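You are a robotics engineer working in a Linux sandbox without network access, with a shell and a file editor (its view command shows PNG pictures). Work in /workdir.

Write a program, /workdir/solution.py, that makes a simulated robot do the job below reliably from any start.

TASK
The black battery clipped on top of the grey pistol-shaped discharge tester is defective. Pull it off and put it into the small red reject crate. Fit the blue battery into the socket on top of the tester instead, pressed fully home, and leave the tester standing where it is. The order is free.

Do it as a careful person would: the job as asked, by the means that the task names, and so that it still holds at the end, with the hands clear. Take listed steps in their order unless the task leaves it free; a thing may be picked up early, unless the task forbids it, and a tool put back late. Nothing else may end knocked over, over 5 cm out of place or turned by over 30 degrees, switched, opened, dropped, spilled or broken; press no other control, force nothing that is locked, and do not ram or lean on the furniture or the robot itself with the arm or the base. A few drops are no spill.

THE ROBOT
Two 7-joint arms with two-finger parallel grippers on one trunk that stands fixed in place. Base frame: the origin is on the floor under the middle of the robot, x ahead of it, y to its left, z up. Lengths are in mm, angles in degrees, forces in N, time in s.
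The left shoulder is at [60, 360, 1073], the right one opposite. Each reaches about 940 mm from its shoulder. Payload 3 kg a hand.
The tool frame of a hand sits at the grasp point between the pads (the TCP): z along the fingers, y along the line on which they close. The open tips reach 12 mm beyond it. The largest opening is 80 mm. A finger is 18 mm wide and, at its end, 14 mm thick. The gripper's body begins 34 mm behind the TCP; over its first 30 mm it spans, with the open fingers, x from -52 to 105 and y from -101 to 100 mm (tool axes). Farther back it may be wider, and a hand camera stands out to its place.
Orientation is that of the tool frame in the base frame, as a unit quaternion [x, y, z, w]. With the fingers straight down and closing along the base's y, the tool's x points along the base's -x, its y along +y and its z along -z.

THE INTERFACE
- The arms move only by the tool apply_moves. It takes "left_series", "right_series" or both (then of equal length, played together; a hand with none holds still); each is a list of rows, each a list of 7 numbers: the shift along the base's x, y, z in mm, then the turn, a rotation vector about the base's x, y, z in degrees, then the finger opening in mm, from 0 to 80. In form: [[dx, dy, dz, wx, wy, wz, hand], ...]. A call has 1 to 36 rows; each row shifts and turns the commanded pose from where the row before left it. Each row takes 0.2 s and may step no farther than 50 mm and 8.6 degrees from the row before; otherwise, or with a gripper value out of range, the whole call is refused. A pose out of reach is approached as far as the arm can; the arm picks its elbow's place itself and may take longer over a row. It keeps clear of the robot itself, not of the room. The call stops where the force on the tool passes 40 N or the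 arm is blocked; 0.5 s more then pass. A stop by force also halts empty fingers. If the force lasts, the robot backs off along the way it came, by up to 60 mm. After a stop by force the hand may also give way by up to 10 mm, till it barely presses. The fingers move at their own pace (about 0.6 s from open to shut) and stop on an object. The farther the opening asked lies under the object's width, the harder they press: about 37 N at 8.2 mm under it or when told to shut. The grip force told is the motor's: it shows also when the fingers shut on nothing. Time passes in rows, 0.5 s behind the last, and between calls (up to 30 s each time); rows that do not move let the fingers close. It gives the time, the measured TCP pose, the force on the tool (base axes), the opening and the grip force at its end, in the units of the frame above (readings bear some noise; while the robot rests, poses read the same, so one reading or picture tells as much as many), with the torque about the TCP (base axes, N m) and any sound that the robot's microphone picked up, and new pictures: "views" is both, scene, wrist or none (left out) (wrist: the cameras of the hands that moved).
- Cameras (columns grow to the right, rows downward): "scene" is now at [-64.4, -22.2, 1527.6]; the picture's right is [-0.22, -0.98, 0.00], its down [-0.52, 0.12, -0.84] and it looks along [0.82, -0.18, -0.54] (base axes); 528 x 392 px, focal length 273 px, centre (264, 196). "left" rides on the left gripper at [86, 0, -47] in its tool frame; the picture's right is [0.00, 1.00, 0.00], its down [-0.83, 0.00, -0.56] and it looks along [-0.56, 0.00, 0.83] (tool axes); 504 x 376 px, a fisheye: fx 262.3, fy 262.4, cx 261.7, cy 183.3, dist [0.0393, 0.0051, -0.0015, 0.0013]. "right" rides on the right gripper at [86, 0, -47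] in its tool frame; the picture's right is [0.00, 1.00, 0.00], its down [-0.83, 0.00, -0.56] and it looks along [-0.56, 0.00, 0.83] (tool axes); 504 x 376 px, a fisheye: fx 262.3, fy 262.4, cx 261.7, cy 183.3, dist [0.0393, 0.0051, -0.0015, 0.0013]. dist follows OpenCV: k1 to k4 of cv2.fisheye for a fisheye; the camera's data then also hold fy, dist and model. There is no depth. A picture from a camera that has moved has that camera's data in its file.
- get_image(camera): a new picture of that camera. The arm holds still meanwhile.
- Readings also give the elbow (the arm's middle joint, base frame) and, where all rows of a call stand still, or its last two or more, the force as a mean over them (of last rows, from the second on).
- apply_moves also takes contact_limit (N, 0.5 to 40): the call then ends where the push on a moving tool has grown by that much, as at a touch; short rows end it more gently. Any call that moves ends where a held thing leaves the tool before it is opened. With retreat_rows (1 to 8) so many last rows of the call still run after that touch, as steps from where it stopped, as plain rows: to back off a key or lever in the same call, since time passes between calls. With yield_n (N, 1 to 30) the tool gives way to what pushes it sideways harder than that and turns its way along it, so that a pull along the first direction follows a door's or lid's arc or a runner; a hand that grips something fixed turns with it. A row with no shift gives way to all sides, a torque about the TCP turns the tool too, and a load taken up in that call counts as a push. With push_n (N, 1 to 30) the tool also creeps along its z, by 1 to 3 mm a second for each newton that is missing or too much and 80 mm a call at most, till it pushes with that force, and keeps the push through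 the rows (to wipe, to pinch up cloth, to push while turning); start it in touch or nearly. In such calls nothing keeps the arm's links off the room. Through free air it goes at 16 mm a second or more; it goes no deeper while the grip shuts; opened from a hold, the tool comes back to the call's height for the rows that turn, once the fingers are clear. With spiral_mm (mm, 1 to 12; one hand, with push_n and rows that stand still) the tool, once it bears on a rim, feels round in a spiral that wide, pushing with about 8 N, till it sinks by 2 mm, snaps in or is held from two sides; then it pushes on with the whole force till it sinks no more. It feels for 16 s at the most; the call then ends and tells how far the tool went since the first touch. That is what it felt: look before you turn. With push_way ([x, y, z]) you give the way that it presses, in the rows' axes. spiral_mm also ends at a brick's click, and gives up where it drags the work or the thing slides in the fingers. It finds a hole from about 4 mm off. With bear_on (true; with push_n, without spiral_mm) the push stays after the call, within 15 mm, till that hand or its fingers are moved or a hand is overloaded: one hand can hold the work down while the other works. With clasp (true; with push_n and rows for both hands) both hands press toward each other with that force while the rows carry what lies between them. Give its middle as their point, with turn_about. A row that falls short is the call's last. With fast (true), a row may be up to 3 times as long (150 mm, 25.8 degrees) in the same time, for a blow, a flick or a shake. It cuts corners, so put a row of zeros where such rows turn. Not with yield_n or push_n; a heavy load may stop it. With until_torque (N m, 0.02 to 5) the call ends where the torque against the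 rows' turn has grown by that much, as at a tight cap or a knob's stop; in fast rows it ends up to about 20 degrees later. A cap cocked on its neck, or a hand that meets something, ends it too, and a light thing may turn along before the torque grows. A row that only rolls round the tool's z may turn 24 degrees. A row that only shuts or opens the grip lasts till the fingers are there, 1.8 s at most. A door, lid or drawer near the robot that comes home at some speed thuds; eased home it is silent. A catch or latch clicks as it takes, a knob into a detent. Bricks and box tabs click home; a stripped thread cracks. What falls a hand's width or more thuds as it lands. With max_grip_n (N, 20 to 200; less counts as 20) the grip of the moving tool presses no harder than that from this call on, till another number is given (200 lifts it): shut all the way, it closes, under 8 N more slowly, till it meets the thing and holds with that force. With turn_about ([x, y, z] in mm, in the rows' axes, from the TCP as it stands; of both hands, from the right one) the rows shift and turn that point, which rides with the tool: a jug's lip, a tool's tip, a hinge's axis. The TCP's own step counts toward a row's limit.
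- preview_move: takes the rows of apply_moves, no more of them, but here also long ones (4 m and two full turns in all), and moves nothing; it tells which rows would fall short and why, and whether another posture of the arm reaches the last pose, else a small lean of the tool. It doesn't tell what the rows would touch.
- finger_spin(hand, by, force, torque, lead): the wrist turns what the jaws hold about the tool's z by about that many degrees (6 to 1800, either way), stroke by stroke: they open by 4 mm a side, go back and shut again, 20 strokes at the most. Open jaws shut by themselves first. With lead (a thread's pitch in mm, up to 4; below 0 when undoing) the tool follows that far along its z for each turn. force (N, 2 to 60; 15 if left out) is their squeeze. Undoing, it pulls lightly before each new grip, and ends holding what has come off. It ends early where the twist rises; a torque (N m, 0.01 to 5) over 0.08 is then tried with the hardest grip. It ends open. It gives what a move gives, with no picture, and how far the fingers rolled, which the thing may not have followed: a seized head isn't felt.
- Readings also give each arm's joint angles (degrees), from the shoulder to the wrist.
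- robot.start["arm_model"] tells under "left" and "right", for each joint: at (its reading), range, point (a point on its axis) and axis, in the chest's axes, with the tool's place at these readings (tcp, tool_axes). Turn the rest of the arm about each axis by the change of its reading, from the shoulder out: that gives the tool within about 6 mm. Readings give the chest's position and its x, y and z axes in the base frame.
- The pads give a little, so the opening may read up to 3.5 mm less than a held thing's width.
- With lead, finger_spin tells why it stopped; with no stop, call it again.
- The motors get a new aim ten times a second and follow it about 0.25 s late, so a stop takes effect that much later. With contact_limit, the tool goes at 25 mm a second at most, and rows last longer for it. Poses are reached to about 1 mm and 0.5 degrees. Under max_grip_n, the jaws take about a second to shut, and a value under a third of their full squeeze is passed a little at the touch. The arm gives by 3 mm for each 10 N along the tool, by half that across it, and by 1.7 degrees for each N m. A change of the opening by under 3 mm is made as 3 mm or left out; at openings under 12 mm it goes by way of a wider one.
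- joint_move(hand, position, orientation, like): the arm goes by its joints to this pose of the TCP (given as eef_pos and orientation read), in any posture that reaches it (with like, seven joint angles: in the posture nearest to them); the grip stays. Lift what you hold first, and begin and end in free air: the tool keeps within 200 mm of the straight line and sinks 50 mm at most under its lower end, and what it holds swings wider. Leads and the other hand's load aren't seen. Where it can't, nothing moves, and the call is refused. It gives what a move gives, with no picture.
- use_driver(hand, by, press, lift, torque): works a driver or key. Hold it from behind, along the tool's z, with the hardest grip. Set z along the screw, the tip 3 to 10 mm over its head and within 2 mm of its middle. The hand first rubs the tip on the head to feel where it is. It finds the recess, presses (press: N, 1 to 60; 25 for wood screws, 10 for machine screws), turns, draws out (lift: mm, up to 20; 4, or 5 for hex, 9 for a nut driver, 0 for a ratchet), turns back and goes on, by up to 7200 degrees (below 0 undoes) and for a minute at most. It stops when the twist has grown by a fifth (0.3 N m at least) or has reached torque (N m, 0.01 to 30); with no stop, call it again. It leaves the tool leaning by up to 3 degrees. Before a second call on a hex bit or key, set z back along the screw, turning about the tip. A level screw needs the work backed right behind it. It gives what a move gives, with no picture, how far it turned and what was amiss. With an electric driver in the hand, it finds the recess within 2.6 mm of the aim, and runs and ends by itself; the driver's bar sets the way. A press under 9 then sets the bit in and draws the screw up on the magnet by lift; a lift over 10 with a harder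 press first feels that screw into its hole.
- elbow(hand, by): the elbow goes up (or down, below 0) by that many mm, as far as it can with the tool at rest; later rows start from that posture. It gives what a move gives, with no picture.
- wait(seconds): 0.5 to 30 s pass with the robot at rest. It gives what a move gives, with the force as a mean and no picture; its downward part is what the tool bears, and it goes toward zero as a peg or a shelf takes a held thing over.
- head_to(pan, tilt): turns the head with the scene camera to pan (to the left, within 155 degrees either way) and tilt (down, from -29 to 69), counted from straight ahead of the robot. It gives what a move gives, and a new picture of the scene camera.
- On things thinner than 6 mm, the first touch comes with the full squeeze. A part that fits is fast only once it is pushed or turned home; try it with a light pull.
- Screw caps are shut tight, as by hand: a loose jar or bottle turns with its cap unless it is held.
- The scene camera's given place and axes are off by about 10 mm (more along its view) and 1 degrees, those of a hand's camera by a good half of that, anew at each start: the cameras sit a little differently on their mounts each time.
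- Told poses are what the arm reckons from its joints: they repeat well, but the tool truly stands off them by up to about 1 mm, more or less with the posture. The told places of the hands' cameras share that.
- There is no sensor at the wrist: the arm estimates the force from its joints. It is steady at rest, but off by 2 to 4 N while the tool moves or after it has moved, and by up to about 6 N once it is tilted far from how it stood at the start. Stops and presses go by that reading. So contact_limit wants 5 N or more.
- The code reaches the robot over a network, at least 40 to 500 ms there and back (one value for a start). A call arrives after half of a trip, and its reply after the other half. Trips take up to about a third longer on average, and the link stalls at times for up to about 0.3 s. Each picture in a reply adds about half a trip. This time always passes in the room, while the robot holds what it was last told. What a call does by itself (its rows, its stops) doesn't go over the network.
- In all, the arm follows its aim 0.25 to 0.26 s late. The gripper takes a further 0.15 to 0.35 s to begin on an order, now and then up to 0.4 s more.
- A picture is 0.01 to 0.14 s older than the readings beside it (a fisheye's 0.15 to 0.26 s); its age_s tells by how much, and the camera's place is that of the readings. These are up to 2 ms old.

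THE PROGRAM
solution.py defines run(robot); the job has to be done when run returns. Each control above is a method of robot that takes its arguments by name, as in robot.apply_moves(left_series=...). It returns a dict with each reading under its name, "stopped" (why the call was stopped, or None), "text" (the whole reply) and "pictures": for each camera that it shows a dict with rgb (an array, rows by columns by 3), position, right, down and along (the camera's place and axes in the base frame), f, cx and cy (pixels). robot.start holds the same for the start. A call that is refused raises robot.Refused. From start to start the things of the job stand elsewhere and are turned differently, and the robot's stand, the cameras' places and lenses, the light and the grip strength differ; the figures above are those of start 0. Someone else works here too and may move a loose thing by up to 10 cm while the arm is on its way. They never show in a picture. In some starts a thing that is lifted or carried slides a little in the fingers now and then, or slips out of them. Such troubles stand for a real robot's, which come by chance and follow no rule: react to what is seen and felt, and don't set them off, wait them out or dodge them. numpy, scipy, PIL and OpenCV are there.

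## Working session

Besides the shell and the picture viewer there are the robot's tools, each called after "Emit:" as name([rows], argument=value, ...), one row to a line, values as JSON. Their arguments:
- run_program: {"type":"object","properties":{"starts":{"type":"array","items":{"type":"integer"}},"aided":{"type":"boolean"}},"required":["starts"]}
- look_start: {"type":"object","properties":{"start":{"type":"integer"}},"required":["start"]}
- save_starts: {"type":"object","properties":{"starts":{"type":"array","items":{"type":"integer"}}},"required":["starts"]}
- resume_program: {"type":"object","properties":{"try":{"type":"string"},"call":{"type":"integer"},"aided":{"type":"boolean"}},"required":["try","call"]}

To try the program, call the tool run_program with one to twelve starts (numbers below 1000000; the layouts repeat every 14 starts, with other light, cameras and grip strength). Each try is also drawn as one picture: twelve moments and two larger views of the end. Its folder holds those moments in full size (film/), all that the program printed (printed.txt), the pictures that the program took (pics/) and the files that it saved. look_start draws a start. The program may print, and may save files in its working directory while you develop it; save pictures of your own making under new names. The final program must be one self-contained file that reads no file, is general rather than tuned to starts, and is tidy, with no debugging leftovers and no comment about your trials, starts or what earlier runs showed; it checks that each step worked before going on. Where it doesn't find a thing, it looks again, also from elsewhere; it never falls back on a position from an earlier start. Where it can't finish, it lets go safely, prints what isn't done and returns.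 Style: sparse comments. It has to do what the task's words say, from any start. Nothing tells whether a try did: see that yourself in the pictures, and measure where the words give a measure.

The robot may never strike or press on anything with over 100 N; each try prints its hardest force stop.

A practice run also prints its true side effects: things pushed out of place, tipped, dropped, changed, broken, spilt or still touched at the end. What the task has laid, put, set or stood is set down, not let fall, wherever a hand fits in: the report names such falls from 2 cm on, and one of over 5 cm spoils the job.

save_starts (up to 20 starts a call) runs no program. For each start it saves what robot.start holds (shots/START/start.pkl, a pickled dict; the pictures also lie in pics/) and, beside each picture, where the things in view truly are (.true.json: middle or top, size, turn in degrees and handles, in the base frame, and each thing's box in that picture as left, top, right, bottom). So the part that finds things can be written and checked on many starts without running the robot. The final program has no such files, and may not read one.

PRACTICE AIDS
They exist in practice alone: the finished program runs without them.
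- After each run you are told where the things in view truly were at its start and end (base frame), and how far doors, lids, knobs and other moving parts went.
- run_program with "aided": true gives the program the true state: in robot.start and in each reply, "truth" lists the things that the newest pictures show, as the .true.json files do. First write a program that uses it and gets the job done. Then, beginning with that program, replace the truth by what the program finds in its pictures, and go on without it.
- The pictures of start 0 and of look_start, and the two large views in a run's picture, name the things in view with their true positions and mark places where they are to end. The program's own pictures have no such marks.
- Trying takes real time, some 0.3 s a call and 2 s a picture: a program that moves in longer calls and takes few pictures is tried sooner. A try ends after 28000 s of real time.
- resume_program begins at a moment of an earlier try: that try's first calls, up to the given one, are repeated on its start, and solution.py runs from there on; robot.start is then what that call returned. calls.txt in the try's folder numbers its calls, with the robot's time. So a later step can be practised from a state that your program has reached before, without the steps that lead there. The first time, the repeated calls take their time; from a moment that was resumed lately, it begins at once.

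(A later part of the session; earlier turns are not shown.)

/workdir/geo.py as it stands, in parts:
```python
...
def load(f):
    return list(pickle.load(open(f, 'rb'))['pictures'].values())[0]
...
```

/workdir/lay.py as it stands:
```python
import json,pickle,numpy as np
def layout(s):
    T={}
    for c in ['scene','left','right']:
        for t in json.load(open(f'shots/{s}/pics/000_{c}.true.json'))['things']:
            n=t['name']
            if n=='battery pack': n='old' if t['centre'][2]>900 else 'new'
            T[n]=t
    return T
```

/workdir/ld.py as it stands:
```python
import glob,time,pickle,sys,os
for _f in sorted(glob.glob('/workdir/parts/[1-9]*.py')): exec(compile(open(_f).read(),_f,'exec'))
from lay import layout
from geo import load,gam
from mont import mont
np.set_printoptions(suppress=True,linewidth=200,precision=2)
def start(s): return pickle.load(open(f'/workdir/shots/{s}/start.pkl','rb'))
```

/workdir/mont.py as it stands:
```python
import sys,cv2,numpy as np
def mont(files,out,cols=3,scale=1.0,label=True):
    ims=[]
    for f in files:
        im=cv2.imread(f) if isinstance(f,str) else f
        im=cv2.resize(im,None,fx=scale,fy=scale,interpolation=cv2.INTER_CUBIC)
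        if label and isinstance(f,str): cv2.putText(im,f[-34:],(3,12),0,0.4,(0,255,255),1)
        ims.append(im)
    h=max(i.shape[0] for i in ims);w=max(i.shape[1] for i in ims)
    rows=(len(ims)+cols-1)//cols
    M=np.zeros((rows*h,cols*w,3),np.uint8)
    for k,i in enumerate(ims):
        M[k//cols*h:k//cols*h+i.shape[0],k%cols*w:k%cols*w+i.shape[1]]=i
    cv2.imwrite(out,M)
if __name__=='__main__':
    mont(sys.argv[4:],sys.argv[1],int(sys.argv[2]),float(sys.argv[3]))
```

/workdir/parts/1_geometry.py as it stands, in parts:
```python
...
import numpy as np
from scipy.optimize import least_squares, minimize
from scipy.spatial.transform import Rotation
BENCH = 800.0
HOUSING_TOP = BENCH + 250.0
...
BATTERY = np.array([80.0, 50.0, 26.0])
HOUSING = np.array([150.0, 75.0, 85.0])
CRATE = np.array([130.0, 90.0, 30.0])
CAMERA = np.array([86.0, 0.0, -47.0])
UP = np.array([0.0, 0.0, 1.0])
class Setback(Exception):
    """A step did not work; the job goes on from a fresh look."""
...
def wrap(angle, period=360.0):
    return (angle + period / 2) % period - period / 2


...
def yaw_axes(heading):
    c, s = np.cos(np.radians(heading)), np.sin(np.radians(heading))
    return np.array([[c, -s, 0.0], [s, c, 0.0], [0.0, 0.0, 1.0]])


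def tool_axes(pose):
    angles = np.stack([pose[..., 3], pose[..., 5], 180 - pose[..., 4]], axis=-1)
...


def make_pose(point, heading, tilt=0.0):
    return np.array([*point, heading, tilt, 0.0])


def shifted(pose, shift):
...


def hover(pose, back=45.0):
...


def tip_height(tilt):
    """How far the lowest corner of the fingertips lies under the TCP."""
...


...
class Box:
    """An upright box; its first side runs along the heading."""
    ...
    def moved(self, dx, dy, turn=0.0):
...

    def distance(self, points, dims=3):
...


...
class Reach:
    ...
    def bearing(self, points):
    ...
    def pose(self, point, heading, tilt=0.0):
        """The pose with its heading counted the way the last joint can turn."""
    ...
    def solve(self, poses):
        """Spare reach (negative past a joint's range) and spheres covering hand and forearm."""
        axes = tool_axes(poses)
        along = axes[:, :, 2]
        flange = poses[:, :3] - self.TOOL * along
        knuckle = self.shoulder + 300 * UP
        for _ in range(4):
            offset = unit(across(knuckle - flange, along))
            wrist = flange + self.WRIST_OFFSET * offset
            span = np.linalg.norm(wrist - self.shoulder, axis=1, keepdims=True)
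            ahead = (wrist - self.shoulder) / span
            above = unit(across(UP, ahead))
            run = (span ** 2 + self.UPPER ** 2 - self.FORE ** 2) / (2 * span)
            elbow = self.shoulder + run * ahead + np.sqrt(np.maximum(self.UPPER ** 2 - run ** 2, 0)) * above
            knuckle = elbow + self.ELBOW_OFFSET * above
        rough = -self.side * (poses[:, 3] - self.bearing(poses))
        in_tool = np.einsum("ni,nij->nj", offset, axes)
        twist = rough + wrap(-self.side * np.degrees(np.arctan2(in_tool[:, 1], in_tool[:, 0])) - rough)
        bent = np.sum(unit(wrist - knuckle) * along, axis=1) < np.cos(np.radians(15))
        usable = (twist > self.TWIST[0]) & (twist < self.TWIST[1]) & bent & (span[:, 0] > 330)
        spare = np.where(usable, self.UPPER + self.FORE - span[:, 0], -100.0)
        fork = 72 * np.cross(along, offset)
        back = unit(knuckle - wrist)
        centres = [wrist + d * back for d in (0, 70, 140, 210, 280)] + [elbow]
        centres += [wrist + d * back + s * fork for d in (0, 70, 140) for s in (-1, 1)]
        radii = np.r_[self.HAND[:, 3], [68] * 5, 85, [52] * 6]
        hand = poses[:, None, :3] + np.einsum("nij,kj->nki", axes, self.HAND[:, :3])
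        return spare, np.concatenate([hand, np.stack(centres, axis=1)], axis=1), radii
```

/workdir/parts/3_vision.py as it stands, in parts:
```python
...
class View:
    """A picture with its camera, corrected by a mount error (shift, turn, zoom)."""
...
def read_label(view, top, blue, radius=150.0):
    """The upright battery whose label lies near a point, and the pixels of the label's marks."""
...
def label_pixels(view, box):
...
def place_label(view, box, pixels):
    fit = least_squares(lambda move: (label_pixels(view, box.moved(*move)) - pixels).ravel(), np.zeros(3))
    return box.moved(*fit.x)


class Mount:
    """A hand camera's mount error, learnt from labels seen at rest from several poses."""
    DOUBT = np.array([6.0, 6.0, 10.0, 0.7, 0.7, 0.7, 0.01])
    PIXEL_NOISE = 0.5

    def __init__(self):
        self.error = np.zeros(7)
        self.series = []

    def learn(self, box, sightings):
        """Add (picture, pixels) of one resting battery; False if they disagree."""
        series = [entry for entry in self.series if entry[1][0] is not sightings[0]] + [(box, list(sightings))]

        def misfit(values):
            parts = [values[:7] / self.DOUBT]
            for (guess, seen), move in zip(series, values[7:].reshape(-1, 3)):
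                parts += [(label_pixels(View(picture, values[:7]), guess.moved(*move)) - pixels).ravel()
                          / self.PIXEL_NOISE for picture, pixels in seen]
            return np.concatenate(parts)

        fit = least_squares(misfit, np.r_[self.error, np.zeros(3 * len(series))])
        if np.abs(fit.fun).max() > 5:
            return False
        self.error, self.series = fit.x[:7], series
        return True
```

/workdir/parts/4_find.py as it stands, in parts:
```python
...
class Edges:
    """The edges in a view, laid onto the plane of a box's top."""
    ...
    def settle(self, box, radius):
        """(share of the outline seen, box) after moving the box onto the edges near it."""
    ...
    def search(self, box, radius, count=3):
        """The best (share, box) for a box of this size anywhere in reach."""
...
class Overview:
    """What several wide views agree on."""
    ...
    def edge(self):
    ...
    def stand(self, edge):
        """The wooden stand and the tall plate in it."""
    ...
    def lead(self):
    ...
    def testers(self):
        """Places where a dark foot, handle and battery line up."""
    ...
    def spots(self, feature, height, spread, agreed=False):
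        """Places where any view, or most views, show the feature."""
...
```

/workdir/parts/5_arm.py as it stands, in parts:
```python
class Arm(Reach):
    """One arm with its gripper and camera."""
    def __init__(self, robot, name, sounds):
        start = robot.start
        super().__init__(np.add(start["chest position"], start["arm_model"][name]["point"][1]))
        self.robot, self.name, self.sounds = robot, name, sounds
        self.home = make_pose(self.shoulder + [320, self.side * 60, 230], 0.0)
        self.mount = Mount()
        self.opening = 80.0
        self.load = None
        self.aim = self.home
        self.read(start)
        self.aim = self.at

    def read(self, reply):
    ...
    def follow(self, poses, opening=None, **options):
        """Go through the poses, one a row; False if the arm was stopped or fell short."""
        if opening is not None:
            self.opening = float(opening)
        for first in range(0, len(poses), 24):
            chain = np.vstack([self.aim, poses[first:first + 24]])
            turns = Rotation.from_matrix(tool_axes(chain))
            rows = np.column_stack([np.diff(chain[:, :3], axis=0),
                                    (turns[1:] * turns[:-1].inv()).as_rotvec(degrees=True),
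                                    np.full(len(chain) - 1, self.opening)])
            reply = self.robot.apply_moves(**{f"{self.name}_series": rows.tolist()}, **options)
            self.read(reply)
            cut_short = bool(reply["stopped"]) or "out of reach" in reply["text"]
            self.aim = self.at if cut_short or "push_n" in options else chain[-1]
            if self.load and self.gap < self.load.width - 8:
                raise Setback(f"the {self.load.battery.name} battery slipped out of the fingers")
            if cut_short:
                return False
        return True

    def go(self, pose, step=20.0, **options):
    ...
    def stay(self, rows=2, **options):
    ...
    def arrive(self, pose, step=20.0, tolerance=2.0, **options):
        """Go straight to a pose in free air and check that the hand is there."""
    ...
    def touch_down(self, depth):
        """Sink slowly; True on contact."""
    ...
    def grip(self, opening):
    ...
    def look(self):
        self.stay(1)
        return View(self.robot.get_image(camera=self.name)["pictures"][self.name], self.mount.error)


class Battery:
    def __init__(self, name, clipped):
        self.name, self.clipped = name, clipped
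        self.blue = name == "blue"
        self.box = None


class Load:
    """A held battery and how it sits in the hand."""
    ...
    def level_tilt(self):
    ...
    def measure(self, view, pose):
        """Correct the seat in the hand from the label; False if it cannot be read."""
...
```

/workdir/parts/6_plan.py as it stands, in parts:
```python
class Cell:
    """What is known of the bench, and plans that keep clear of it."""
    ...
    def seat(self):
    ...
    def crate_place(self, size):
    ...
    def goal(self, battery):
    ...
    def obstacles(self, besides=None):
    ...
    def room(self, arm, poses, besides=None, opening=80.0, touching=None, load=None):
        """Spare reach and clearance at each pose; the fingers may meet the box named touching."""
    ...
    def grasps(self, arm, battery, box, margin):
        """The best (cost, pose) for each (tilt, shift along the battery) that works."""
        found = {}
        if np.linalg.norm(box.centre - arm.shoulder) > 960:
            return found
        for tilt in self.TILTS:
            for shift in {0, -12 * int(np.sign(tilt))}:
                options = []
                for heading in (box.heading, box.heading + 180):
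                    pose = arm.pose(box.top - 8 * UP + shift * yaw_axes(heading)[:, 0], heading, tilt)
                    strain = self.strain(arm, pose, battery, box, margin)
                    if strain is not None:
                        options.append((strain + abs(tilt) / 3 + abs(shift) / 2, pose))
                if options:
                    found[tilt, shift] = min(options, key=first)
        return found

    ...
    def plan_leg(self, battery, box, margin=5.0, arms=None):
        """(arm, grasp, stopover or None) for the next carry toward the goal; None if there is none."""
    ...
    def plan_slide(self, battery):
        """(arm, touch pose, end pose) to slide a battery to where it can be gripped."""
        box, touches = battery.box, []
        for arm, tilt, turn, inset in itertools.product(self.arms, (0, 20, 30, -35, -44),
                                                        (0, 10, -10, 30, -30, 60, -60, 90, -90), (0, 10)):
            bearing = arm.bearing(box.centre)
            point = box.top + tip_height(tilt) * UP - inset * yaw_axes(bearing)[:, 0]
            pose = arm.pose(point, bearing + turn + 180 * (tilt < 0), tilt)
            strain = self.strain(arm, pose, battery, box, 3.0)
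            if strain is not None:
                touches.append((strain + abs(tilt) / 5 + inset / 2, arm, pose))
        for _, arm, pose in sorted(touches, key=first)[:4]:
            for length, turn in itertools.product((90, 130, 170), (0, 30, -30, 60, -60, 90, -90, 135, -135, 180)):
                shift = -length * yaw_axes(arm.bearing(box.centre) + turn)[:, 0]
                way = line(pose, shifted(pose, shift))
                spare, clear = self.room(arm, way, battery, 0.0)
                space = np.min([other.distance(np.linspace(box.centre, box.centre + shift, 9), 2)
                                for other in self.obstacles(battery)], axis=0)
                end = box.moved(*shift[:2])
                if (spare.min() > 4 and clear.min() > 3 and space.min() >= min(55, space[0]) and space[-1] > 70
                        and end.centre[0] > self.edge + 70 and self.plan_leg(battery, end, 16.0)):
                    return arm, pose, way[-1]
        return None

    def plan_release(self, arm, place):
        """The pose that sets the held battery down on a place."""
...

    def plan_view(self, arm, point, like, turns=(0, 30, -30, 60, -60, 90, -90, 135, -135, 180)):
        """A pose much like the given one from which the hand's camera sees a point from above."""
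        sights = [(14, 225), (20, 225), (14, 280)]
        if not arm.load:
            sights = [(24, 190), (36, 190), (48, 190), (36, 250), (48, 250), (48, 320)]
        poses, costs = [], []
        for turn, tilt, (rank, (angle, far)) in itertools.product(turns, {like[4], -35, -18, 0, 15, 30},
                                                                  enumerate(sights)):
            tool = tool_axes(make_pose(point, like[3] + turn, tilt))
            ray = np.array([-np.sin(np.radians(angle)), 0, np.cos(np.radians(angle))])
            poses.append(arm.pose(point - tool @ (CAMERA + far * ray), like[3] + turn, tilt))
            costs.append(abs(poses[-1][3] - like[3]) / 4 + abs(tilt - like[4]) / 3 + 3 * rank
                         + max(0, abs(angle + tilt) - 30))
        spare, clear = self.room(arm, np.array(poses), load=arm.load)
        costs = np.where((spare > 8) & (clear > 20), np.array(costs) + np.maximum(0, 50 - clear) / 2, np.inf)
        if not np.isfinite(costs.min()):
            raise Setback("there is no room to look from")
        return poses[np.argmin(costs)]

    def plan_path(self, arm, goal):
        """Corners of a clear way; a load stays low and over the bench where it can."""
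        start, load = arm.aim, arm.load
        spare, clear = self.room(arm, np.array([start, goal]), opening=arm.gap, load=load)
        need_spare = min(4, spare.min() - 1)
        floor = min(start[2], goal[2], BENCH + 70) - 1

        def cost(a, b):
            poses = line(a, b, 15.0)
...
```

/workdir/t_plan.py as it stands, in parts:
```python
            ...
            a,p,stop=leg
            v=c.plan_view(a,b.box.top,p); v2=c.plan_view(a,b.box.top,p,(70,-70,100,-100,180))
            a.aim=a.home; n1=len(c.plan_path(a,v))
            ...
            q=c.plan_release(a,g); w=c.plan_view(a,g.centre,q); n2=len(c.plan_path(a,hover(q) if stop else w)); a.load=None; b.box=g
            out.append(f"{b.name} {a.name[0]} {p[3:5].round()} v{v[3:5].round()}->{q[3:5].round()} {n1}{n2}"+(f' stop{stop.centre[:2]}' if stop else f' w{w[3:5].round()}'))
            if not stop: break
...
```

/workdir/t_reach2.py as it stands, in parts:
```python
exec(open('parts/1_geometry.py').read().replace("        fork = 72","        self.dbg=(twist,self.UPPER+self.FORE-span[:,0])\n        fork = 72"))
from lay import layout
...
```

```bash
cd /workdir && cat > t_s1.py <<'E'
from ld import *
class R: pass
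def cell(s):
    r=R(); r.start=start(s)
    T=layout(s); c=Cell([Arm(r,n,[]) for n in ('left','right')])
    c.housing=Box([*T['old']['centre'][:2],1007.5],T['old']['yaw']-90,HOUSING)
    c.crate=Box(T['reject dish']['centre'],T['reject dish']['yaw'],CRATE); c.edge=490
    c.new.box=Box(T['new']['centre'],T['new']['yaw']-90,BATTERY); return c
if __name__=='__main__':
  for s in (1,15):
    c=cell(s); a=c.arms[0]; box=c.new.box; print(box.centre,c.housing.centre)
    for tilt in (-35,-40,-44,-48,-52,-56):
      for turn in (0,-15,15):
        b=a.bearing(box.centre); p=a.pose(box.top+tip_height(tilt)*UP-10*yaw_axes(b)[:,0],b+turn+180,tilt)
        sp,ce,ra=a.solve(p[None]); d=np.array([ce[0,:,2]-BENCH-ra]+[o.distance(ce[0])-ra for o in c.obstacles(c.new)])
        print(tilt,turn,p[3].round(),sp,'bench',d[0].min().round(),d[0].argmin()-len(a.HAND),'obst',d[1:].min().round(),d[1:].min(axis=0).argmin()-len(a.HAND))
E
python3 t_s1.py; python3 -c "
import pickle;s=pickle.load(open('/workdir/shots/1/start.pkl','rb'));print(s['arm_model']['left'])"
```

```text
[ 834. -121.  813.] [ 679.  -223.  1007.5]
-35 0 -212.0 [0.14] bench 42.0 -13 obst 32.0 -43
-35 -15 -227.0 [-100.] bench 42.0 -13 obst 42.0 -16
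-35 15 -197.0 [-2.63] bench 42.0 -13 obst 24.0 -41
-40 0 -212.0 [6.74] bench 37.0 -13 obst 29.0 -43
-40 -15 -227.0 [-100.] bench 37.0 -13 obst 42.0 -43
-40 15 -197.0 [3.61] bench 37.0 -13 obst 24.0 -42
-44 0 -212.0 [-100.] bench 33.0 -13 obst 27.0 -43
-44 -15 -227.0 [-100.] bench 33.0 -13 obst 41.0 -43
-44 15 -197.0 [6.77] bench 33.0 -13 obst 22.0 -43
-48 0 -212.0 [-100.] bench 28.0 -13 obst 25.0 -43
-48 -15 -227.0 [-100.] bench 28.0 -13 obst 40.0 -43
-48 15 -197.0 [8.14] bench 28.0 -13 obst 19.0 -43
-52 0 -212.0 [-100.] bench 24.0 -13 obst 23.0 -43
-52 -15 -227.0 [-100.] bench 24.0 -13 obst 38.0 -43
-52 15 -197.0 [-100.] bench 24.0 -13 obst 16.0 -43
-56 0 -212.0 [-100.] bench 15.0 0 obst 20.0 -43
-56 -15 -227.0 [-100.] bench 19.0 -13 obst 37.0 -43
-56 15 -197.0 [-100.] bench 19.0 -13 obst 13.0 -43
[ 834. -121.  813.] [ 679.  -223.  1007.5]
-35 0 -212.0 [-0.05] bench 42.0 -13 obst 32.0 -43
-35 -15 -227.0 [-100.] bench 42.0 -13 obst 42.0 -16
-35 15 -197.0 [-2.82] bench 42.0 -13 obst 24.0 -41
-40 0 -212.0 [6.57] bench 37.0 -13 obst 29.0 -43
-40 -15 -227.0 [-100.] bench 37.0 -13 obst 42.0 -43
-40 15 -197.0 [3.44] bench 37.0 -13 obst 24.0 -42
-44 0 -212.0 [-100.] bench 33.0 -13 obst 27.0 -43
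-44 -15 -227.0 [-100.] bench 33.0 -13 obst 41.0 -43
-44 15 -197.0 [6.62] bench 33.0 -13 obst 22.0 -43
-48 0 -212.0 [-100.] bench 28.0 -13 obst 25.0 -43
-48 -15 -227.0 [-100.] bench 28.0 -13 obst 40.0 -43
-48 15 -197.0 [8.01] bench 28.0 -13 obst 19.0 -43
-52 0 -212.0 [-100.] bench 24.0 -13 obst 23.0 -43
-52 -15 -227.0 [-100.] bench 24.0 -13 obst 38.0 -43
-52 15 -197.0 [-100.] bench 24.0 -13 obst 16.0 -43
-56 0 -212.0 [-100.] bench 15.0 0 obst 20.0 -43
-56 -15 -227.0 [-100.] bench 19.0 -13 obst 37.0 -43
-56 15 -197.0 [-100.] bench 19.0 -13 obst 13.0 -43
{'at': [27.04, -7.23, 5.96, 90.52, 0.76, 96.67, 33.03], 'range': [[-164.0, 164.0], [-99.0, 99.0], [-164.0, 164.0], [6.0, 174.0], [-164.0, 164.0], [-33.0, 179.0], [-209.0, 119.0]], 'point': [[60.0, 360.0, 0.0], [60.0, 360.0, 0.0], [24.6, 378.1, 313.5], [93.2, 333.4, 323.8], [404.3, 129.8, 450.4], [404.3, 129.8, 450.4], [478.0, 81.8, 343.4]], 'axis': [[0.0, 0.0, -1.0], [0.4546, 0.8907, 0.0], [0.1121, -0.0572, -0.992], [0.5439, 0.8391, 0.0131], [-0.8326, 0.5415, -0.1162], [0.5452, 0.8383, -0.0001], [-0.0001, 0.0001, 1.0]], 'slides': [False, False, False, False, False, False, False], 'tcp': [478.1, 81.8, 243.4], 'tool_axes': [[-1.0, 0.0002, -0.0001], [0.0002, 1.0, -0.0001], [0.0001, -0.0001, -1.0]]}
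```

```bash
cd /workdir && python3 - <<'E'
def sub(p,a,b):
    s=open(p).read(); assert s.count(a)==1,(p,a,s.count(a)); open(p,'w').write(s.replace(a,b))
sub('parts/1_geometry.py','np.cos(np.radians(15))','np.cos(np.radians(6))')
sub('parts/1_geometry.py','least_squares, minimize','least_squares')
sub('parts/6_plan.py','(0, 20, 30, -35, -44)','(0, 20, 30, -35, -46)')
sub('parts/6_plan.py','90, -90), (0, 10)):','90, -90), (0, 8, 15)):')
sub('parts/6_plan.py','''                    pose = arm.pose(box.top - 8 * UP + shift * yaw_axes(heading)[:, 0], heading, tilt)
''','''                    point = box.top + (tip_height(tilt) - 20) * UP + shift * yaw_axes(heading)[:, 0]
                    pose = arm.pose(point, heading, tilt)
''')
s=open('parts/3_vision.py').read(); a=s.index('class Mount')
s=s[:a]+'''def mount_error(box, sightings):
    """A hand camera's mount error from one label seen from several sides; None if the views disagree."""
    doubt = np.array([6.0, 6.0, 10.0, 0.7, 0.7, 0.7, 0.01])

    def misfit(values):
        errors = [label_pixels(View(picture, values[:7]), box.moved(*values[7:])) - pixels
                  for picture, pixels in sightings]
        return np.r_[values[:7] / doubt, np.ravel(errors) / 0.5]

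    fit = least_squares(misfit, np.zeros(10))
    return fit.x[:7] if np.abs(fit.fun).max() < 5 else None
'''
open('parts/3_vision.py','w').write(s)
sub('parts/5_arm.py','self.mount = Mount()','self.mount = np.zeros(7)')
sub('parts/5_arm.py','self.mount.error)','self.mount)')
sub('parts/5_arm.py','''        for first in range(0, len(poses), 24):
            chain = np.vstack([self.aim, poses[first:first + 24]])''','''        for row in range(0, len(poses), 24):
            chain = np.vstack([self.aim, poses[row:row + 24]])''')
E
cat > sub.py <<'E'
def sub(p,a,b):
    import glob
    if len(p)==1: p=glob.glob(f'/workdir/parts/{p}_*.py')[0]
    s=open(p).read(); assert s.count(a)==1,(p,a,s.count(a)); open(p,'w').write(s.replace(a,b))
def between(p,a,b,new):
    import glob
    if len(p)==1: p=glob.glob(f'/workdir/parts/{p}_*.py')[0]
    s=open(p).read(); assert s.count(a)==1,(p,a,s.count(a)); i=s.index(a); j=s.index(b,i+1) if b else len(s)
    open(p,'w').write(s[:i]+new+s[j:])
E
cat > parts/7_job.py <<'E'


class Job(Cell):
    def __init__(self, robot):
        self.robot, self.sounds = robot, []
        super().__init__([Arm(robot, name, self.sounds) for name in ("left", "right")])
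        self.overview = Overview([View(picture) for picture in robot.start["pictures"].values()])

    def heard(self, sound):
        return any(sound in entry for entry in self.sounds)

    def travel(self, arm, pose):
        for other in self.arms:
            if other is not arm and np.abs(other.aim - other.home).max() > 5:
                self.park(other)
        for corner in self.plan_path(arm, pose):
            arm.arrive(corner, 25.0 if arm.load else 35.0)

    def park(self, arm):
        for corner in self.plan_path(arm, arm.home):
            arm.arrive(corner, 35.0)

    def glance(self, point):
        """Look at a point from above with the nearer hand."""
        arm = min(self.arms, key=lambda arm: np.linalg.norm(point - arm.shoulder))
        self.travel(arm, self.plan_view(arm, point, arm.pose(point, arm.bearing(point))))
        return arm.look()

    def survey(self):
        self.edge = self.overview.edge()
        self.fixtures, self.lead = self.overview.stand(self.edge), self.overview.lead()
        for point in self.overview.testers():
            self.housing = Box([*point[:2], HOUSING_TOP - 15], 0, [260, 260, 85])
            self.old.box, _ = read_label(self.glance(point), self.seat().top * [1, 1, 0] + [0, 0, 1076], False)
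            if self.old.box:
                self.housing = Box([*self.old.box.centre[:2], HOUSING_TOP - HOUSING[2] / 2], self.old.box.heading, HOUSING)
                break
        self.crate = Box(self.overview.spots(redness, BENCH + 15, 30)[0][1], 0, CRATE)
        self.see_crate(self.overview.views[1])
        point = self.overview.spots(blueness, BENCH + 13, 12)[0][1]
        self.new.box = Box(point, 0, BATTERY)

    def see_crate(self, view):
        found = Edges(view, self.crate.top, 200, redness).search(self.crate, 4.0)
        if not found or found[0][0] < 0.4:
            raise Setback("the crate is not where it was")
        self.crate = found[0][1]

    def see_housing(self, view):
        share, box = Edges(view, self.housing.top, 120).settle(self.housing, 10.0)
        self.housing = box

    def see_battery(self, view, battery):
        box, pixels = read_label(view, battery.box.top, battery.blue)
        if not box:
            raise Setback(f"the {battery.name} battery is not where it was")
        battery.box = box
        if battery.clipped:
            self.housing = Box([*box.centre[:2], self.housing.centre[2]], box.heading, HOUSING)
        return view.picture, pixels

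    def examine(self, arm, battery, like):
        self.travel(arm, self.plan_view(arm, battery.box.top, like))
        sightings = [self.see_battery(arm.look(), battery)]
        if arm.mount.any():
            return
        for pose in self.plan_orbit(arm, battery.box.top):
            self.travel(arm, pose)
            sightings.append(self.see_battery(arm.look(), battery))
        error = mount_error(battery.box, sightings)
        if error is None:
            raise Setback(f"the {battery.name} battery moved while it was measured")
        arm.mount = error
        self.see_battery(View(sightings[0][0], error), battery)

    def slide(self, arm, battery, touch, end):
        arm.grip(0)
        self.travel(arm, hover(touch, 25))
        arm.arrive(hover(touch, 0), 8.0)
        if not arm.touch_down(14):
            raise Setback("nothing to slide")
        arm.go(shifted(arm.aim, (end - touch)[:3]), 6.0, push_n=8, push_way=[0, 0, -1])
        battery.box = battery.box.moved(*(end - touch)[:2])
        arm.go(hover(arm.aim))
        arm.grip(80)

    def pick(self, arm, battery, grasp):
        before = battery.box
        width = before.size[1]
        self.travel(arm, hover(grasp))
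        self.see_battery(arm.look(), battery)
        shift, turn = battery.box.centre - before.centre, wrap(battery.box.heading - before.heading, 180)
        if np.linalg.norm(shift) > 6 or abs(turn) > 5:
            raise Setback(f"the {battery.name} battery has moved")
        grasp = grasp + [*shift, turn, 0, 0]
        arm.grip(width + (8 if battery.clipped else 16))
        arm.arrive(shifted(grasp, 2 * UP), 10.0)
        if battery.clipped:
            if not arm.touch_down(14):
                raise Setback("the fingers missed the tester")
        else:
            arm.go(grasp)
        self.sounds.clear()
        arm.grip(0)
        if abs(arm.gap - width) > 6:
            raise Setback(f"the fingers missed the {battery.name} battery")
        arm.load = Load(battery, arm.at, width)
        level = arm.aim
        if battery.clipped:
            for roll in range(1, 13):
                if self.heard("pop"):
                    break
                arm.follow(np.linspace(arm.aim, level + [0, 0, 0, 0, 0, roll], 3)[1:])
            if not self.heard("pop"):
                raise Setback("the black battery does not come off")
            battery.clipped = False
        battery.box = None
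        level[5] = 0
        arm.go(shifted(level, 8 * UP), 3.0)
        arm.arrive(hover(level, 25), 8.0)

    def let_go(self, arm, place, extra):
        battery, width = arm.load.battery, arm.load.width
        arm.load, battery.box = None, place
        arm.grip(width + extra)
        arm.go(hover(arm.aim), 8.0)
        arm.grip(80)
        self.see_battery(arm.look(), battery)

    def approach(self, arm, place, height):
        """Bring the load over a place; the pose that sets it down."""
        self.travel(arm, hover(self.plan_release(arm, place), height))
        arm.load.measure(arm.look(), arm.at)
        return self.plan_release(arm, place)

    def set_aside(self, arm, place):
        arm.arrive(hover(self.approach(arm, place, 20), 0), 8.0)
        arm.touch_down(20)
        self.let_go(arm, place, 16)

    def reject(self, arm):
        size = arm.load.size
        self.travel(arm, self.plan_view(arm, self.crate.top, self.plan_release(arm, self.crate_place(size))))
        self.see_crate(arm.look())
        pose = self.approach(arm, self.crate_place(size), 40)
        arm.arrive(shifted(pose, 34 * UP), 8.0)
        arm.touch_down(42)
        self.let_go(arm, self.crate_place(size), 4)
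        self.old.done = True

    def fit(self, arm):
        self.travel(arm, self.plan_view(arm, self.housing.top, self.plan_release(arm, self.seat())))
        view = arm.look()
        self.see_housing(view)
        arm.load.measure(view, arm.at)
        pose = self.approach(arm, self.seat(), 10)
        arm.arrive(shifted(pose, 5 * UP), 5.0, 0.7)
        arm.touch_down(14)
        self.sounds.clear()
        for _ in range(3):
            arm.stay(6, push_n=30, push_way=[0, 0, -1])
            if self.heard("snap"):
                break
        self.let_go(arm, self.seat(), 16)
        self.new.done = self.heard("snap")

    def advance(self, battery):
        """Take a battery one leg nearer to its goal."""
        if not battery.clipped:
            self.see_battery(self.glance(battery.box.top), battery)
        arm, pose, _ = self.plan_leg(battery, battery.box) or self.plan_slide(battery)
        self.examine(arm, battery, pose)
        leg = self.plan_leg(battery, battery.box, 2.0, [arm])
        if not leg:
            arm, touch, end = self.plan_slide(battery)
            self.slide(arm, battery, touch, end)
            return
        _, grasp, stopover = leg
        self.pick(arm, battery, grasp)
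        if stopover:
            self.set_aside(arm, stopover)
        elif battery.blue:
            self.fit(arm)
        else:
            self.reject(arm)

    def work(self):
        self.survey()
        for battery in (self.old, self.new):
            for _ in range(4):
                if not battery.done:
                    self.advance(battery)
        for arm in self.arms:
            self.park(arm)


def run(robot):
    Job(robot).work()
E
python3 - <<'E'
import sys; sys.path.insert(0,'/workdir')
from sub import *
sub('5','        self.box = None\n','        self.box, self.done = None, False\n')
between('6','    def plan_view','    def plan_path','''    def view_poses(self, arm, point, like):
        """(cost, pose) for poses from which the hand's camera sees a point from above."""
        sights = [(14, 225), (20, 225), (14, 280)]
        if not arm.load:
            sights = [(24, 190), (36, 190), (48, 190), (36, 250), (48, 250), (48, 320)]
        poses, costs = [], []
        for turn, tilt, (rank, (angle, far)) in itertools.product(range(-160, 181, 20), {like[4], -35, -18, 0, 15, 30},
                                                                  enumerate(sights)):
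            tool = tool_axes(make_pose(point, like[3] + turn, tilt))
            ray = np.array([-np.sin(np.radians(angle)), 0, np.cos(np.radians(angle))])
            poses.append(arm.pose(point - tool @ (CAMERA + far * ray), like[3] + turn, tilt))
            costs.append(abs(tilt - like[4]) / 3 + 3 * rank + max(0, abs(angle + tilt) - 30))
        spare, clear = self.room(arm, np.array(poses), load=arm.load)
        costs = costs + np.maximum(0, 50 - clear) / 2 + np.maximum(0, 25 - spare) / 2
        return [(costs[i], poses[i]) for i in np.flatnonzero((spare > 8) & (clear > 20) & (costs < 70))]

    def plan_view(self, arm, point, like):
        options = [(cost + abs(pose[3] - like[3]) / 4, pose) for cost, pose in self.view_poses(arm, point, like)]
        if not options:
            raise Setback("there is no room to look from")
        return min(options, key=first)[1]

    def plan_orbit(self, arm, point):
        """Two more poses to see a point from, with the hand turned well apart."""
        options, chosen = self.view_poses(arm, point, arm.aim), [arm.aim]
        for _ in range(2):
            chosen.append(min(((cost + abs(pose[3] - chosen[-1][3]) / 20
                                - min(80, *(abs(wrap(pose[3] - other[3])) for other in chosen)), pose)
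                               for cost, pose in options), key=first, default=(0, arm.aim))[1])
        return chosen[1:]

''')
E
cat > dev_tail.py <<'E'


# ---------------------------------------------------------------- development harness
import pickle, time, traceback, functools
np.set_printoptions(suppress=True, linewidth=200, precision=1)
TRUE = {}
LOG = open('log.txt', 'w')
def log(*a):
    print(*a, file=LOG); LOG.flush()
class Spy:
    def __init__(s, r):
        s._r = r; s.start = r.start; s.Refused = r.Refused; s.n = 0; s.clock = 0; s.note(r.start)
    def note(s, o):
        s.clock = o.get('clock', s.clock)
        tr = o.get('truth')
        if tr:
            th = tr['things'] if isinstance(tr, dict) else tr
            bats = [t for t in th if t['name'] == 'battery pack']
            if bats: TRUE['bats'] = bats
            for t in th: TRUE[t['name']] = t
    def __getattr__(s, name):
        f = getattr(s._r, name)
        def call(**k):
            o = f(**k); s.n += 1; s.note(o)
            if name == 'get_image':
                pickle.dump(dict(pic=o['pictures'][k['camera']], truth=dict(TRUE), mounts={a.name: a.mount for a in JOB.arms}, at={a.name: a.at for a in JOB.arms}, cam=k['camera'], stack=list(STACK)), open(f'p{s.n:03d}.pkl', 'wb'))
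                log(f'      #{s.n} image', k['camera'])
            elif name == 'apply_moves':
                h = 'left' if 'left_series' in k else 'right'
                odd = [l[:200] for l in o['text'].split('\n') if not l.startswith(('left_', 'right_', 'chest', 'head', 'clock', 'left joints', 'right joints', 'stop', 'truth'))]
                log(f'      #{s.n} t{s.clock} {h[0]} n{len(k[h+"_series"])}', np.array(o[h + '_eef_pos']), 'F', np.array(o[h + '_wrist_force']), 'g', o[h + '_finger_gap'], *[f'{a}={b}' for a, b in k.items() if 'series' not in a and a != 'push_way'], (o['stopped'] or '')[:70], *odd)
            return o
        return call
STACK = []
def show(a):
    if isinstance(a, (Arm, Battery)): return a.name
    if isinstance(a, Box): return f'Box({a.centre} {a.heading:.1f})'
    if isinstance(a, np.ndarray): return str(a.round())
    if isinstance(a, (tuple, list)): return '(' + ' '.join(show(b) for b in a) + ')'
    return '' if isinstance(a, (View, dict)) else str(a)
def traced(cls, name, after=None):
    if not hasattr(cls, name): return
    f = getattr(cls, name)
    def g(self, *a, **k):
        if not after: log(' ' * len(STACK) + name, *[show(x) for x in a])
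        STACK.append(name); t = time.process_time()
        try: r = f(self, *a, **k)
        finally: STACK.pop()
        if after: log(' ' * len(STACK) + name, after(self, r, *a), f'{time.process_time() - t:.1f}s')
        return r
    setattr(cls, name, g)
def err(box, centre, heading):
    return f'ERR {(box.centre - centre) @ box.axes} {wrap(box.heading - heading, 180):.1f}'
def bat_err(box):
    if not box: return 'None'
    if 'bats' not in TRUE: return show(box)
    t = min(TRUE['bats'], key=lambda t: np.linalg.norm(box.centre - t['centre']))
    return show(box) + ' ' + err(box, t['centre'], t['yaw'] - 90) + f" tilt {t['tilt']}"
def gun_err(box):
    t = TRUE.get('contact discharge gun')
    if not t or not box: return show(box)
    a = np.radians(t['yaw'])
    return show(box) + ' ' + err(box, np.array(t['centre']) + [-46.5 * np.sin(a), 46.5 * np.cos(a), 82.5], t['yaw'] - 90)
def load_err(l, r, view, pose):
    tool = tool_axes(pose); ax = tool @ l.axes
    return f'{r} {l.centre} level {l.level_tilt():.1f} ' + bat_err(Box(pose[:3] + tool @ l.centre, np.degrees(np.arctan2(ax[1, 0], ax[0, 0])), BATTERY))
for _n in 'survey advance examine calibrate slide pick pry reject fit set_aside let_go park glance recover find_battery find_crate find_tester press_home look_around turn_over'.split(): traced(Job, _n)
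traced(Job, 'see_battery', lambda j, r, v, b, *a: b.name + ' ' + bat_err(b.box))
traced(Job, 'see_housing', lambda j, r, *a: gun_err(j.housing))
traced(Job, 'see_crate', lambda j, r, *a: show(j.crate) + (' ' + err(j.crate, TRUE['reject dish']['centre'], TRUE['reject dish']['yaw']) if 'reject dish' in TRUE and j.crate else ''))
traced(Job, 'plan_path', lambda j, r, *a: show(r))
traced(Load, 'measure', load_err)
_me = mount_error
def mount_error(*a):
    r = _me(*a); log('   MOUNT', None if r is None else np.round(r * [1, 1, 1, 1, 1, 1, 100], 2).tolist()); return r
_si = Setback.__init__
def _sb(self, *a):
    _si(self, *a); log('SETBACK', *a, STACK)
Setback.__init__ = _sb
def run(robot):
    global JOB
    spy = Spy(robot); JOB = Job(spy)
    try: JOB.work()
    except Exception: log('CRASH', traceback.format_exc()); print('CRASH', traceback.format_exc()[-200:])
    log('END', JOB.old.done, JOB.new.done, 'clock', spy.clock, 'calls', spy.n)
    print('END', JOB.old.done, JOB.new.done)
E
cat > mk.sh <<'E'
#!/bin/bash
cd /workdir
if [ "$1" = final ]; then cat parts/[1-9]*.py > solution.py; else cat parts/[1-9]*.py dev_tail.py $1 > solution.py; fi
python3 -m py_compile solution.py && wc -l solution.py
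E
chmod +x mk.sh; ./mk.sh; sed -i 's/; v2=c.plan_view(a,b.box.top,p,(70,-70,100,-100,180))/; a.aim=v; ob=[int(x[3]) for x in c.plan_orbit(a,b.box.top)]/; s/v{v\[3:5\].round()}/v{v[3:5].round()}{ob}/' t_plan.py; python3 t_plan.py; python3 -c "
import pickle;print(pickle.load(open('/workdir/shots/1/start.pkl','rb'))['pictures'].keys())"
```

```text
1128 solution.py
0 black l [-4 20] v[-4 20][-84, -204]->[11 20] 11 w[11 15] | slide l [-20 30] [-85 31] | blue l [-64 20] v[-64  0][-143, 16]->[-4 20] 12 w[-24 20] 2.5
1 black r [-14  0] v[-14  0][-94, 66]->[41 0] 12 w[41 0] | FAIL 1.9
2 black r [-26 25] v[-6 25][154, 194]->[-38 25] 12 w[-18 15] | blue r [136 -30] v[136 -30][-24, -104]->[154 -30] 12 w[154 -30] 1.9
3 black r [72 25] v[52 25][152, -28]->[56 25] 12 w[56 25] | blue r [77 25] v[77 15][-3, -83]->[72 25] 12 w[52 25] 2.0
4 black l [-40 25] v[-40 25][-200, -240]->[-56 25] 11 w[-56 15] | blue r [-25 10] v[-25  0][55, 135]->[-40 10] 22 w[-40 10] 2.4
5 black l [-67 25] v[-47 25][-187, -227]->[-196  25] 12 w[-196  15] | blue l [-7 25] v[-7 15][-87, -167]->[-67 25] 11 w[-67 30] 2.1
6 black r [-19 20] v[-19 20][161, 61]->[ 0 20] 12 stop[600 -70] | black l [0 0] v[0 0][79, -140]->[-52  0] 11 w[-52  0] | blue r [125 -20] v[125 -20][205, 45]->[161 -20] 12 w[161 -20] 3.0
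7 black l [-14 10] v[-14 10][-154, 86]->[-14 10] 11 w[-14 10] | blue l [-85 10] v[-85  0][-165, -4]->[-14 10] 22 w[-14 15] 2.3
8 black r [ 5 20] v[ 5 20][185, 65]->[ 0 20] 12 stop[670  0] | black l [0 0] v[0 0][-80, -200]->[30 0] 11 w[30 0] | blue r [13 20] v[13 0][93, 173]->[ 5 20] 13 w[ 5 20] 3.2
9 black l [-38 10] v[-38 15][-198, 82]->[-4 10] 12 w[-4 10] | blue l [-68 25] v[-68 25][-188, 11]->[-38 25] 12 w[-38 25] 2.0
10 black l [-53 35] v[-53 35][-193, 7]->[-45 32] 12 w[-45 15] | blue l [-110  25] v[-110  0][-30, 49]->[-53 34] 12 w[-53 34] 2.8
11 black r [38 30] v[38 30][178, -22]->[19 30] 12 w[19 15] | blue r [ 4 25] v[4 0][-76, 84]->[38 28] 12 w[38 30] 1.8
12 black r [70 25] v[70 25][170, -9]->[76 25] 12 w[76 25] | blue r [-29 20] v[-29  0][51, 131]->[70 20] 12 w[30 20] 2.0
13 black l [-51 20] v[-51 20][-191, 89]->[-72 20] 12 w[-72 15] | blue r [31 0] v[31 0][111, 190]->[-51  0] 12 w[-51  0] 2.3
dict_keys(['scene', 'right', 'left'])
```

```bash
cd /workdir && sed -i 's/overview.views\[1\]/overview.views[2]/' parts/7_job.py && ./mk.sh
```

```text
1128 solution.py
```

Emit:
run_program(starts=[7,0,9], aided=true)

```text
start 7: the program ran to its end; ended at 87 s after 44 calls; force stops 0; side effects: reject dish was pushed out of place; reject dish is still touched; picture: runs/011_start7/film.png
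truly, at the start (base frame, mm): contact discharge gun middle [695.0, 47.0, 925.0], turned -104.0 degrees; battery pack middle [740.0, 36.0, 1063.0], turned -104.0 degrees; reject dish middle [831.0, 351.0, 815.0], turned 166.0 degrees; battery pack middle [579.0, -122.0, 813.0], turned -175.0 degrees
truly, at the end (base frame, mm): contact discharge gun middle [695.0, 48.0, 925.0], turned -104.0 degrees; battery pack middle [823.0, 353.0, 867.0], turned -104.0 degrees; reject dish middle [823.0, 353.0, 865.0], turned 166.0 degrees; battery pack middle [579.0, -122.0, 813.0], turned -175.0 degrees; contact discharge gun trigger middle [732.0, 39.0, 936.0], slid to -0.0 (shut 0.0, open 6.0); discharge gun voltage dial middle [821.0, 3.0, 986.0], turned to 0.0 degrees (shut 0.0, open 180.0)
truly, parts that move: discharge gun voltage dial turns from 0 (shut) to 180 (open) degrees: 0 at the start, 0 to 0 on the way, 0 at the end; discharge gun power switch turns from 0 (shut) to 48 (open) degrees: -0 at the start, -0 to -0 on the way, -0 at the end; contact discharge gun trigger slides from 0 (shut) to 6 (open) mm: -0 at the start, -0 to -0 on the way, -0 at the end
CRASH          ~^^^^^^^^^^^^^^^
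  File "solution.py", line 900, in see_battery
    raise Setback(f"the {battery.name} battery is not where it was")
<run_path>.Setback: the black battery is not where it was

END False False

start 0: the program ran to its end; ended at 98 s after 50 calls; force stops 0; side effects: reject dish was pushed out of place; reject dish is still touched; picture: runs/011_start0/film.png
truly, at the start (base frame, mm): contact discharge gun middle [686.0, -192.0, 925.0], turned 86.0 degrees; battery pack middle [640.0, -188.0, 1063.0], turned 86.0 degrees; reject dish middle [856.0, 258.0, 815.0], turned 11.0 degrees; battery pack middle [867.0, 66.0, 813.0], turned 26.0 degrees; discharge gun power switch middle [550.0, -202.0, 981.0], turned to -0.0 degrees (shut 0.0, open 48.0); discharge gun voltage dial middle [555.0, -167.0, 986.0], turned to 0.0 degrees (shut 0.0, open 180.0)
truly, at the end (base frame, mm): contact discharge gun middle [686.0, -190.0, 925.0], turned 86.0 degrees; battery pack middle [840.0, 256.0, 865.0], turned 102.0 degrees; reject dish middle [840.0, 255.0, 863.0], turned 11.0 degrees; battery pack middle [867.0, 66.0, 813.0], turned 26.0 degrees; discharge gun power switch middle [550.0, -201.0, 981.0], turned to -0.0 degrees (shut 0.0, open 48.0); discharge gun voltage dial middle [555.0, -167.0, 986.0], turned to 0.0 degrees (shut 0.0, open 180.0)
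truly, parts that move: discharge gun power switch turns from 0 (shut) to 48 (open) degrees: -0 at the start, -0 to -0 on the way, -0 at the end; discharge gun voltage dial turns from 0 (shut) to 180 (open) degrees: 0 at the start, 0 to 0 on the way, 0 at the end
CRASH          ~^^^^^^^^^^^^^^^
  File "solution.py", line 900, in see_battery
    raise Setback(f"the {battery.name} battery is not where it was")
<run_path>.Setback: the black battery is not where it was

END False False

start 9: the program ran to its end; ended at 83 s after 46 calls; force stops 0; side effects: reject dish was pushed out of place; reject dish is still touched; picture: runs/011_start9/film.png
truly, at the start (base frame, mm): contact discharge gun middle [706.0, -179.0, 925.0], turned 52.0 degrees; battery pack middle [669.0, -151.0, 1063.0], turned 52.0 degrees; reject dish middle [626.0, 374.0, 815.0], turned -4.0 degrees; battery pack middle [843.0, 23.0, 813.0], turned -158.0 degrees; discharge gun power switch middle [586.0, -114.0, 981.0], turned to -0.0 degrees (shut 0.0, open 48.0); discharge gun voltage dial middle [609.0, -87.0, 986.0], turned to 0.0 degrees (shut 0.0, open 180.0)
truly, at the end (base frame, mm): contact discharge gun middle [706.0, -179.0, 925.0], turned 52.0 degrees; battery pack middle [618.0, 374.0, 868.0], turned 85.0 degrees; reject dish middle [618.0, 374.0, 866.0], turned -4.0 degrees; battery pack middle [843.0, 23.0, 813.0], turned -158.0 degrees
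truly, parts that move: discharge gun power switch turns from 0 (shut) to 48 (open) degrees: -0 at the start, -0 to -0 on the way, -0 at the end; discharge gun voltage dial turns from 0 (shut) to 180 (open) degrees: 0 at the start, 0 to 0 on the way, 0 at the end
CRASH          ~^^^^^^^^^^^^^^^
  File "solution.py", line 900, in see_battery
    raise Setback(f"the {battery.name} battery is not where it was")
<run_path>.Setback: the black battery is not where it was

END False False
```

```bash
cd /workdir; cut -c1-190 runs/011_start7/log.txt
```

```text
survey
 glance [ 732.   22. 1063.]
  park right
   plan_path ([ 380. -420. 1303.    0.    0.    0.]) 0.0s
      #1 t3.0 r n7 [ 380.5 -419.2 1303.2] F [-1.1 -3.4 -1. ] g 80.0 
  plan_path ([ 711.   33. 1188.  -27.   15.    0.]) 0.0s
      #2 t6.4 l n12 [ 711.7   34.4 1186.3] F [0.3 0.2 1.5] g 80.0 
      #3 t7.6 l n1 [ 710.6   34.2 1187. ] F [0.2 0.5 1. ] g 80.0 
      #4 image left
 see_crate Box([833.1 350.8 815. ] -13.8) ERR [2.  0.3 0. ] 0.2 0.5s
advance black
 examine left black [ 741.   36. 1069.  -13.   10.    0.]
  plan_path ([ 728.   39. 1202.  -13.   10.    0.]) 0.0s
      #5 t10.3 l n3 [ 727.9   39.4 1201.6] F [0.4 0.5 0.6] g 80.0 
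      #6 t11.3 l n1 [ 728.1   39.7 1201.5] F [-0.5  0.8  0.5] g 80.0 
      #7 image left
  see_battery black Box([ 740.7   35.5 1063. ] 166.7) ERR [-0.8  0.3  0. ] 0.7 tilt 0 0.2s
  plan_path ([ 684.   24. 1197. -150.   -5.    0.] [ 698.   14. 1194. -153.  -18.    0.]) 0.4s
      #8 t17.2 l n20 [ 684.5   25.  1197.5] F [ 0.4  1.3 -0.7] g 80.0 
      #9 t18.4 l n2 [ 699.6   14.8 1194.7] F [-0.9  0.1  0.8] g 80.0 
      #10 t19.5 l n1 [ 699.4   14.9 1194.7] F [ 0.1 -0.4  0.2] g 80.0 
      #11 image left
  see_battery black Box([ 738.4   33.9 1063. ] 166.7) ERR [1.  2.4 0. ] 0.7 tilt 0 0.2s
  plan_path ([ 688.   77. 1204. -153.   -0.    0.] [ 699.   92. 1197.   87.  -11.    0.] [ 743.   83. 1194.   87.  -18.    0.]) 0.8s
      #12 t22.5 l n3 [ 688.7   77.8 1203.9] F [ 0.2 -0.6  0.6] g 80.0 
      #13 t28.1 l n24 [ 696.8   87.1 1198.7] F [-0.6  1.5  0.2] g 80.0 
      #14 t31.3 l n11 [ 700.2   92.1 1197.2] F [0.2 1.2 0.7] g 80.0 
      #15 t32.6 l n2 [ 744.3   83.3 1194.3] F [1.7 0.7 0.5] g 80.0 
      #16 t33.7 l n1 [ 744.7   83.5 1193.6] F [0.3 0.9 0.7] g 80.0 
      #17 image left
  see_battery black Box([ 738.3   36.4 1063. ] 166.6) ERR [ 1.7 -0.   0. ] 0.6 tilt 0 0.2s
   MOUNT [-0.54, -1.99, 3.77, -0.01, -0.06, -0.04, 0.09]
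  see_battery black Box([ 739.2   35.1 1063. ] 166.7) ERR [0.6 1.1 0. ] 0.7 tilt 0 0.2s
 pick left black [ 739.   35. 1069.  -13.   10.    0.]
  plan_path ([ 737.   64. 1139.   87.  -18.    0.] [ 732.   37. 1122.  -13.   10.    0.]) 0.3s
      #18 t36.3 l n2 [ 737.5   63.9 1139.6] F [ 0.  -0.5 -0.3] g 80.0 
      #19 t40.1 l n15 [ 731.9   37.3 1121.1] F [-0.1  0.  -0.9] g 80.0 
      #20 t41.2 l n1 [ 731.9   37.4 1121.3] F [ 0.   0.  -0.8] g 80.0 
      #21 image left
  see_battery black Box([ 739.1   35.5 1063. ] 166.7) ERR [0.7 0.6 0. ] 0.7 tilt 0 0.2s
      #22 t43.4 l n1 [ 732.    37.4 1121.3] F [ 0.1 -0.2 -0.8] g 58.0 
      #23 t45.5 l n6 [ 740.3   35.8 1070.8] F [1.9 0.5 1. ] g 58.0 
      #24 t48.7 l n12 [ 739.9   35.7 1063.1] F [0.9 1.6 1.6] g 58.0 contact_limit=7 stopped in row 12 (left hand): the force on the tool changed by as muc
      #25 t50.4 l n1 [ 739.7   35.2 1063.1] F [ 2.6 -1.4  1.2] g 49.9 
      #26 t51.6 l n2 [ 739.6   35.4 1063.1] F [ 1.4 -1.1  1.1] g 49.9 
      #27 t52.9 l n2 [ 739.8   35.8 1064.5] F [ 0.6 -0.5  2. ] g 49.9  heard: pop
      #28 t54.3 l n3 [ 740.2   36.2 1070. ] F [ 0.8  0.2 -1.9] g 49.9 
      #29 t55.9 l n4 [ 735.5   37.2 1095.9] F [ 0.6 -1.4 -1. ] g 49.9 
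 reject left
  plan_path ([ 757.  112. 1101.  -14.    4.    0.] [ 834.  351. 1004.  -14.   10.    0.]) 0.7s
      #30 t58.3 l n4 [ 756.3  111.4 1100.8] F [-0.3  0.  -1.8] g 49.9 
      #31 t61.4 l n11 [ 834.3  350.1 1004.5] F [ 0.8 -1.6 -1.1] g 49.9 
      #32 t62.5 l n1 [ 834.1  351.  1003.8] F [ 1.1 -1.1 -1. ] g 49.9 
      #33 image left
  see_crate Box([831.5 349.6 815. ] -14.3) ERR [ 0.9 -1.2  0. ] -0.3 0.4s
  plan_path ([825. 351. 864. -14.  10.   0.]) 0.4s
      #34 t65.8 l n6 [825.3 351.6 864.5] F [ 3.2 -0.3 -0.1] g 49.9 
      #35 t66.9 l n1 [825.2 351.5 864.2] F [ 2.2 -0.8 -1.2] g 49.9 
      #36 image left
  measure True [-0.8  0.3 -0.4] level 10.1 Box([826.  351.6 864.8] 166.4) ERR [-1.1  0.1 -0.2] 0.4 tilt 0 0.1s
      #37 t68.7 l n2 [830.6 349.3 850.1] F [ 1.   1.3 -1.2] g 49.9 
      #38 t74.3 l n24 [831.4 349.5 824.3] F [-0.5  0.2  4.4] g 49.9 contact_limit=7 
      #39 t76.2 l n11 [831.4 349.4 824.2] F [0.  0.  1.8] g 49.9 contact_limit=7 stopped in row 5 (left hand): the force on the tool changed by as much
  let_go left Box([831.5 349.6 817. ] -14.3) 4
      #40 t77.6 l n1 [831.3 349.9 825.3] F [1.1 0.8 3.7] g 53.4 
      #41 t79.8 l n7 [823.3 351.6 875.4] F [ 1.8  0.3 -1.5] g 53.5 
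      #42 t85.6 l n1 [823.4 351.5 875.9] F [ 1.   0.2 -2.8] g 58.0 
      #43 t86.7 l n1 [823.4 351.5 875.9] F [ 1.3  0.2 -2.8] g 58.0 
      #44 image left
SETBACK the black battery is not where it was ['advance', 'reject', 'let_go', 'see_battery']
CRASH Traceback (most recent call last):
  File "solution.py", line 1125, in run
    try: JOB.work()
         ~~~~~~~~^^
  File "solution.py", line 1036, in work
    self.advance(battery)
    ~~~~~~~~~~~~^^^^^^^^^
  File "solution.py", line 1089, in g
    try: r = f(self, *a, **k)
             ~^^^^^^^^^^^^^^^
  File "solution.py", line 1029, in advance
    self.reject(arm)
    ~~~~~~~~~~~^^^^^
  File "solution.py", line 1089, in g
    try: r = f(self, *a, **k)
             ~^^^^^^^^^^^^^^^
  File "solution.py", line 992, in reject
    self.let_go(arm, self.crate_place(size), 4)
    ~~~~~~~~~~~^^^^^^^^^^^^^^^^^^^^^^^^^^^^^^^^
  File "solution.py", line 1089, in g
    try: r = f(self, *a, **k)
             ~^^^^^^^^^^^^^^^
  File "solution.py", line 972, in let_go
    self.see_battery(arm.look(), battery)
    ~~~~~~~~~~~~~~~~^^^^^^^^^^^^^^^^^^^^^
  File "solution.py", line 1089, in g
    try: r = f(self, *a, **k)
             ~^^^^^^^^^^^^^^^
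  File "solution.py", line 900, in see_battery
    raise Setback(f"the {battery.name} battery is not where it was")
<run_path>.Setback: the black battery is not where it was

END False False clock 86.7 calls 44
```

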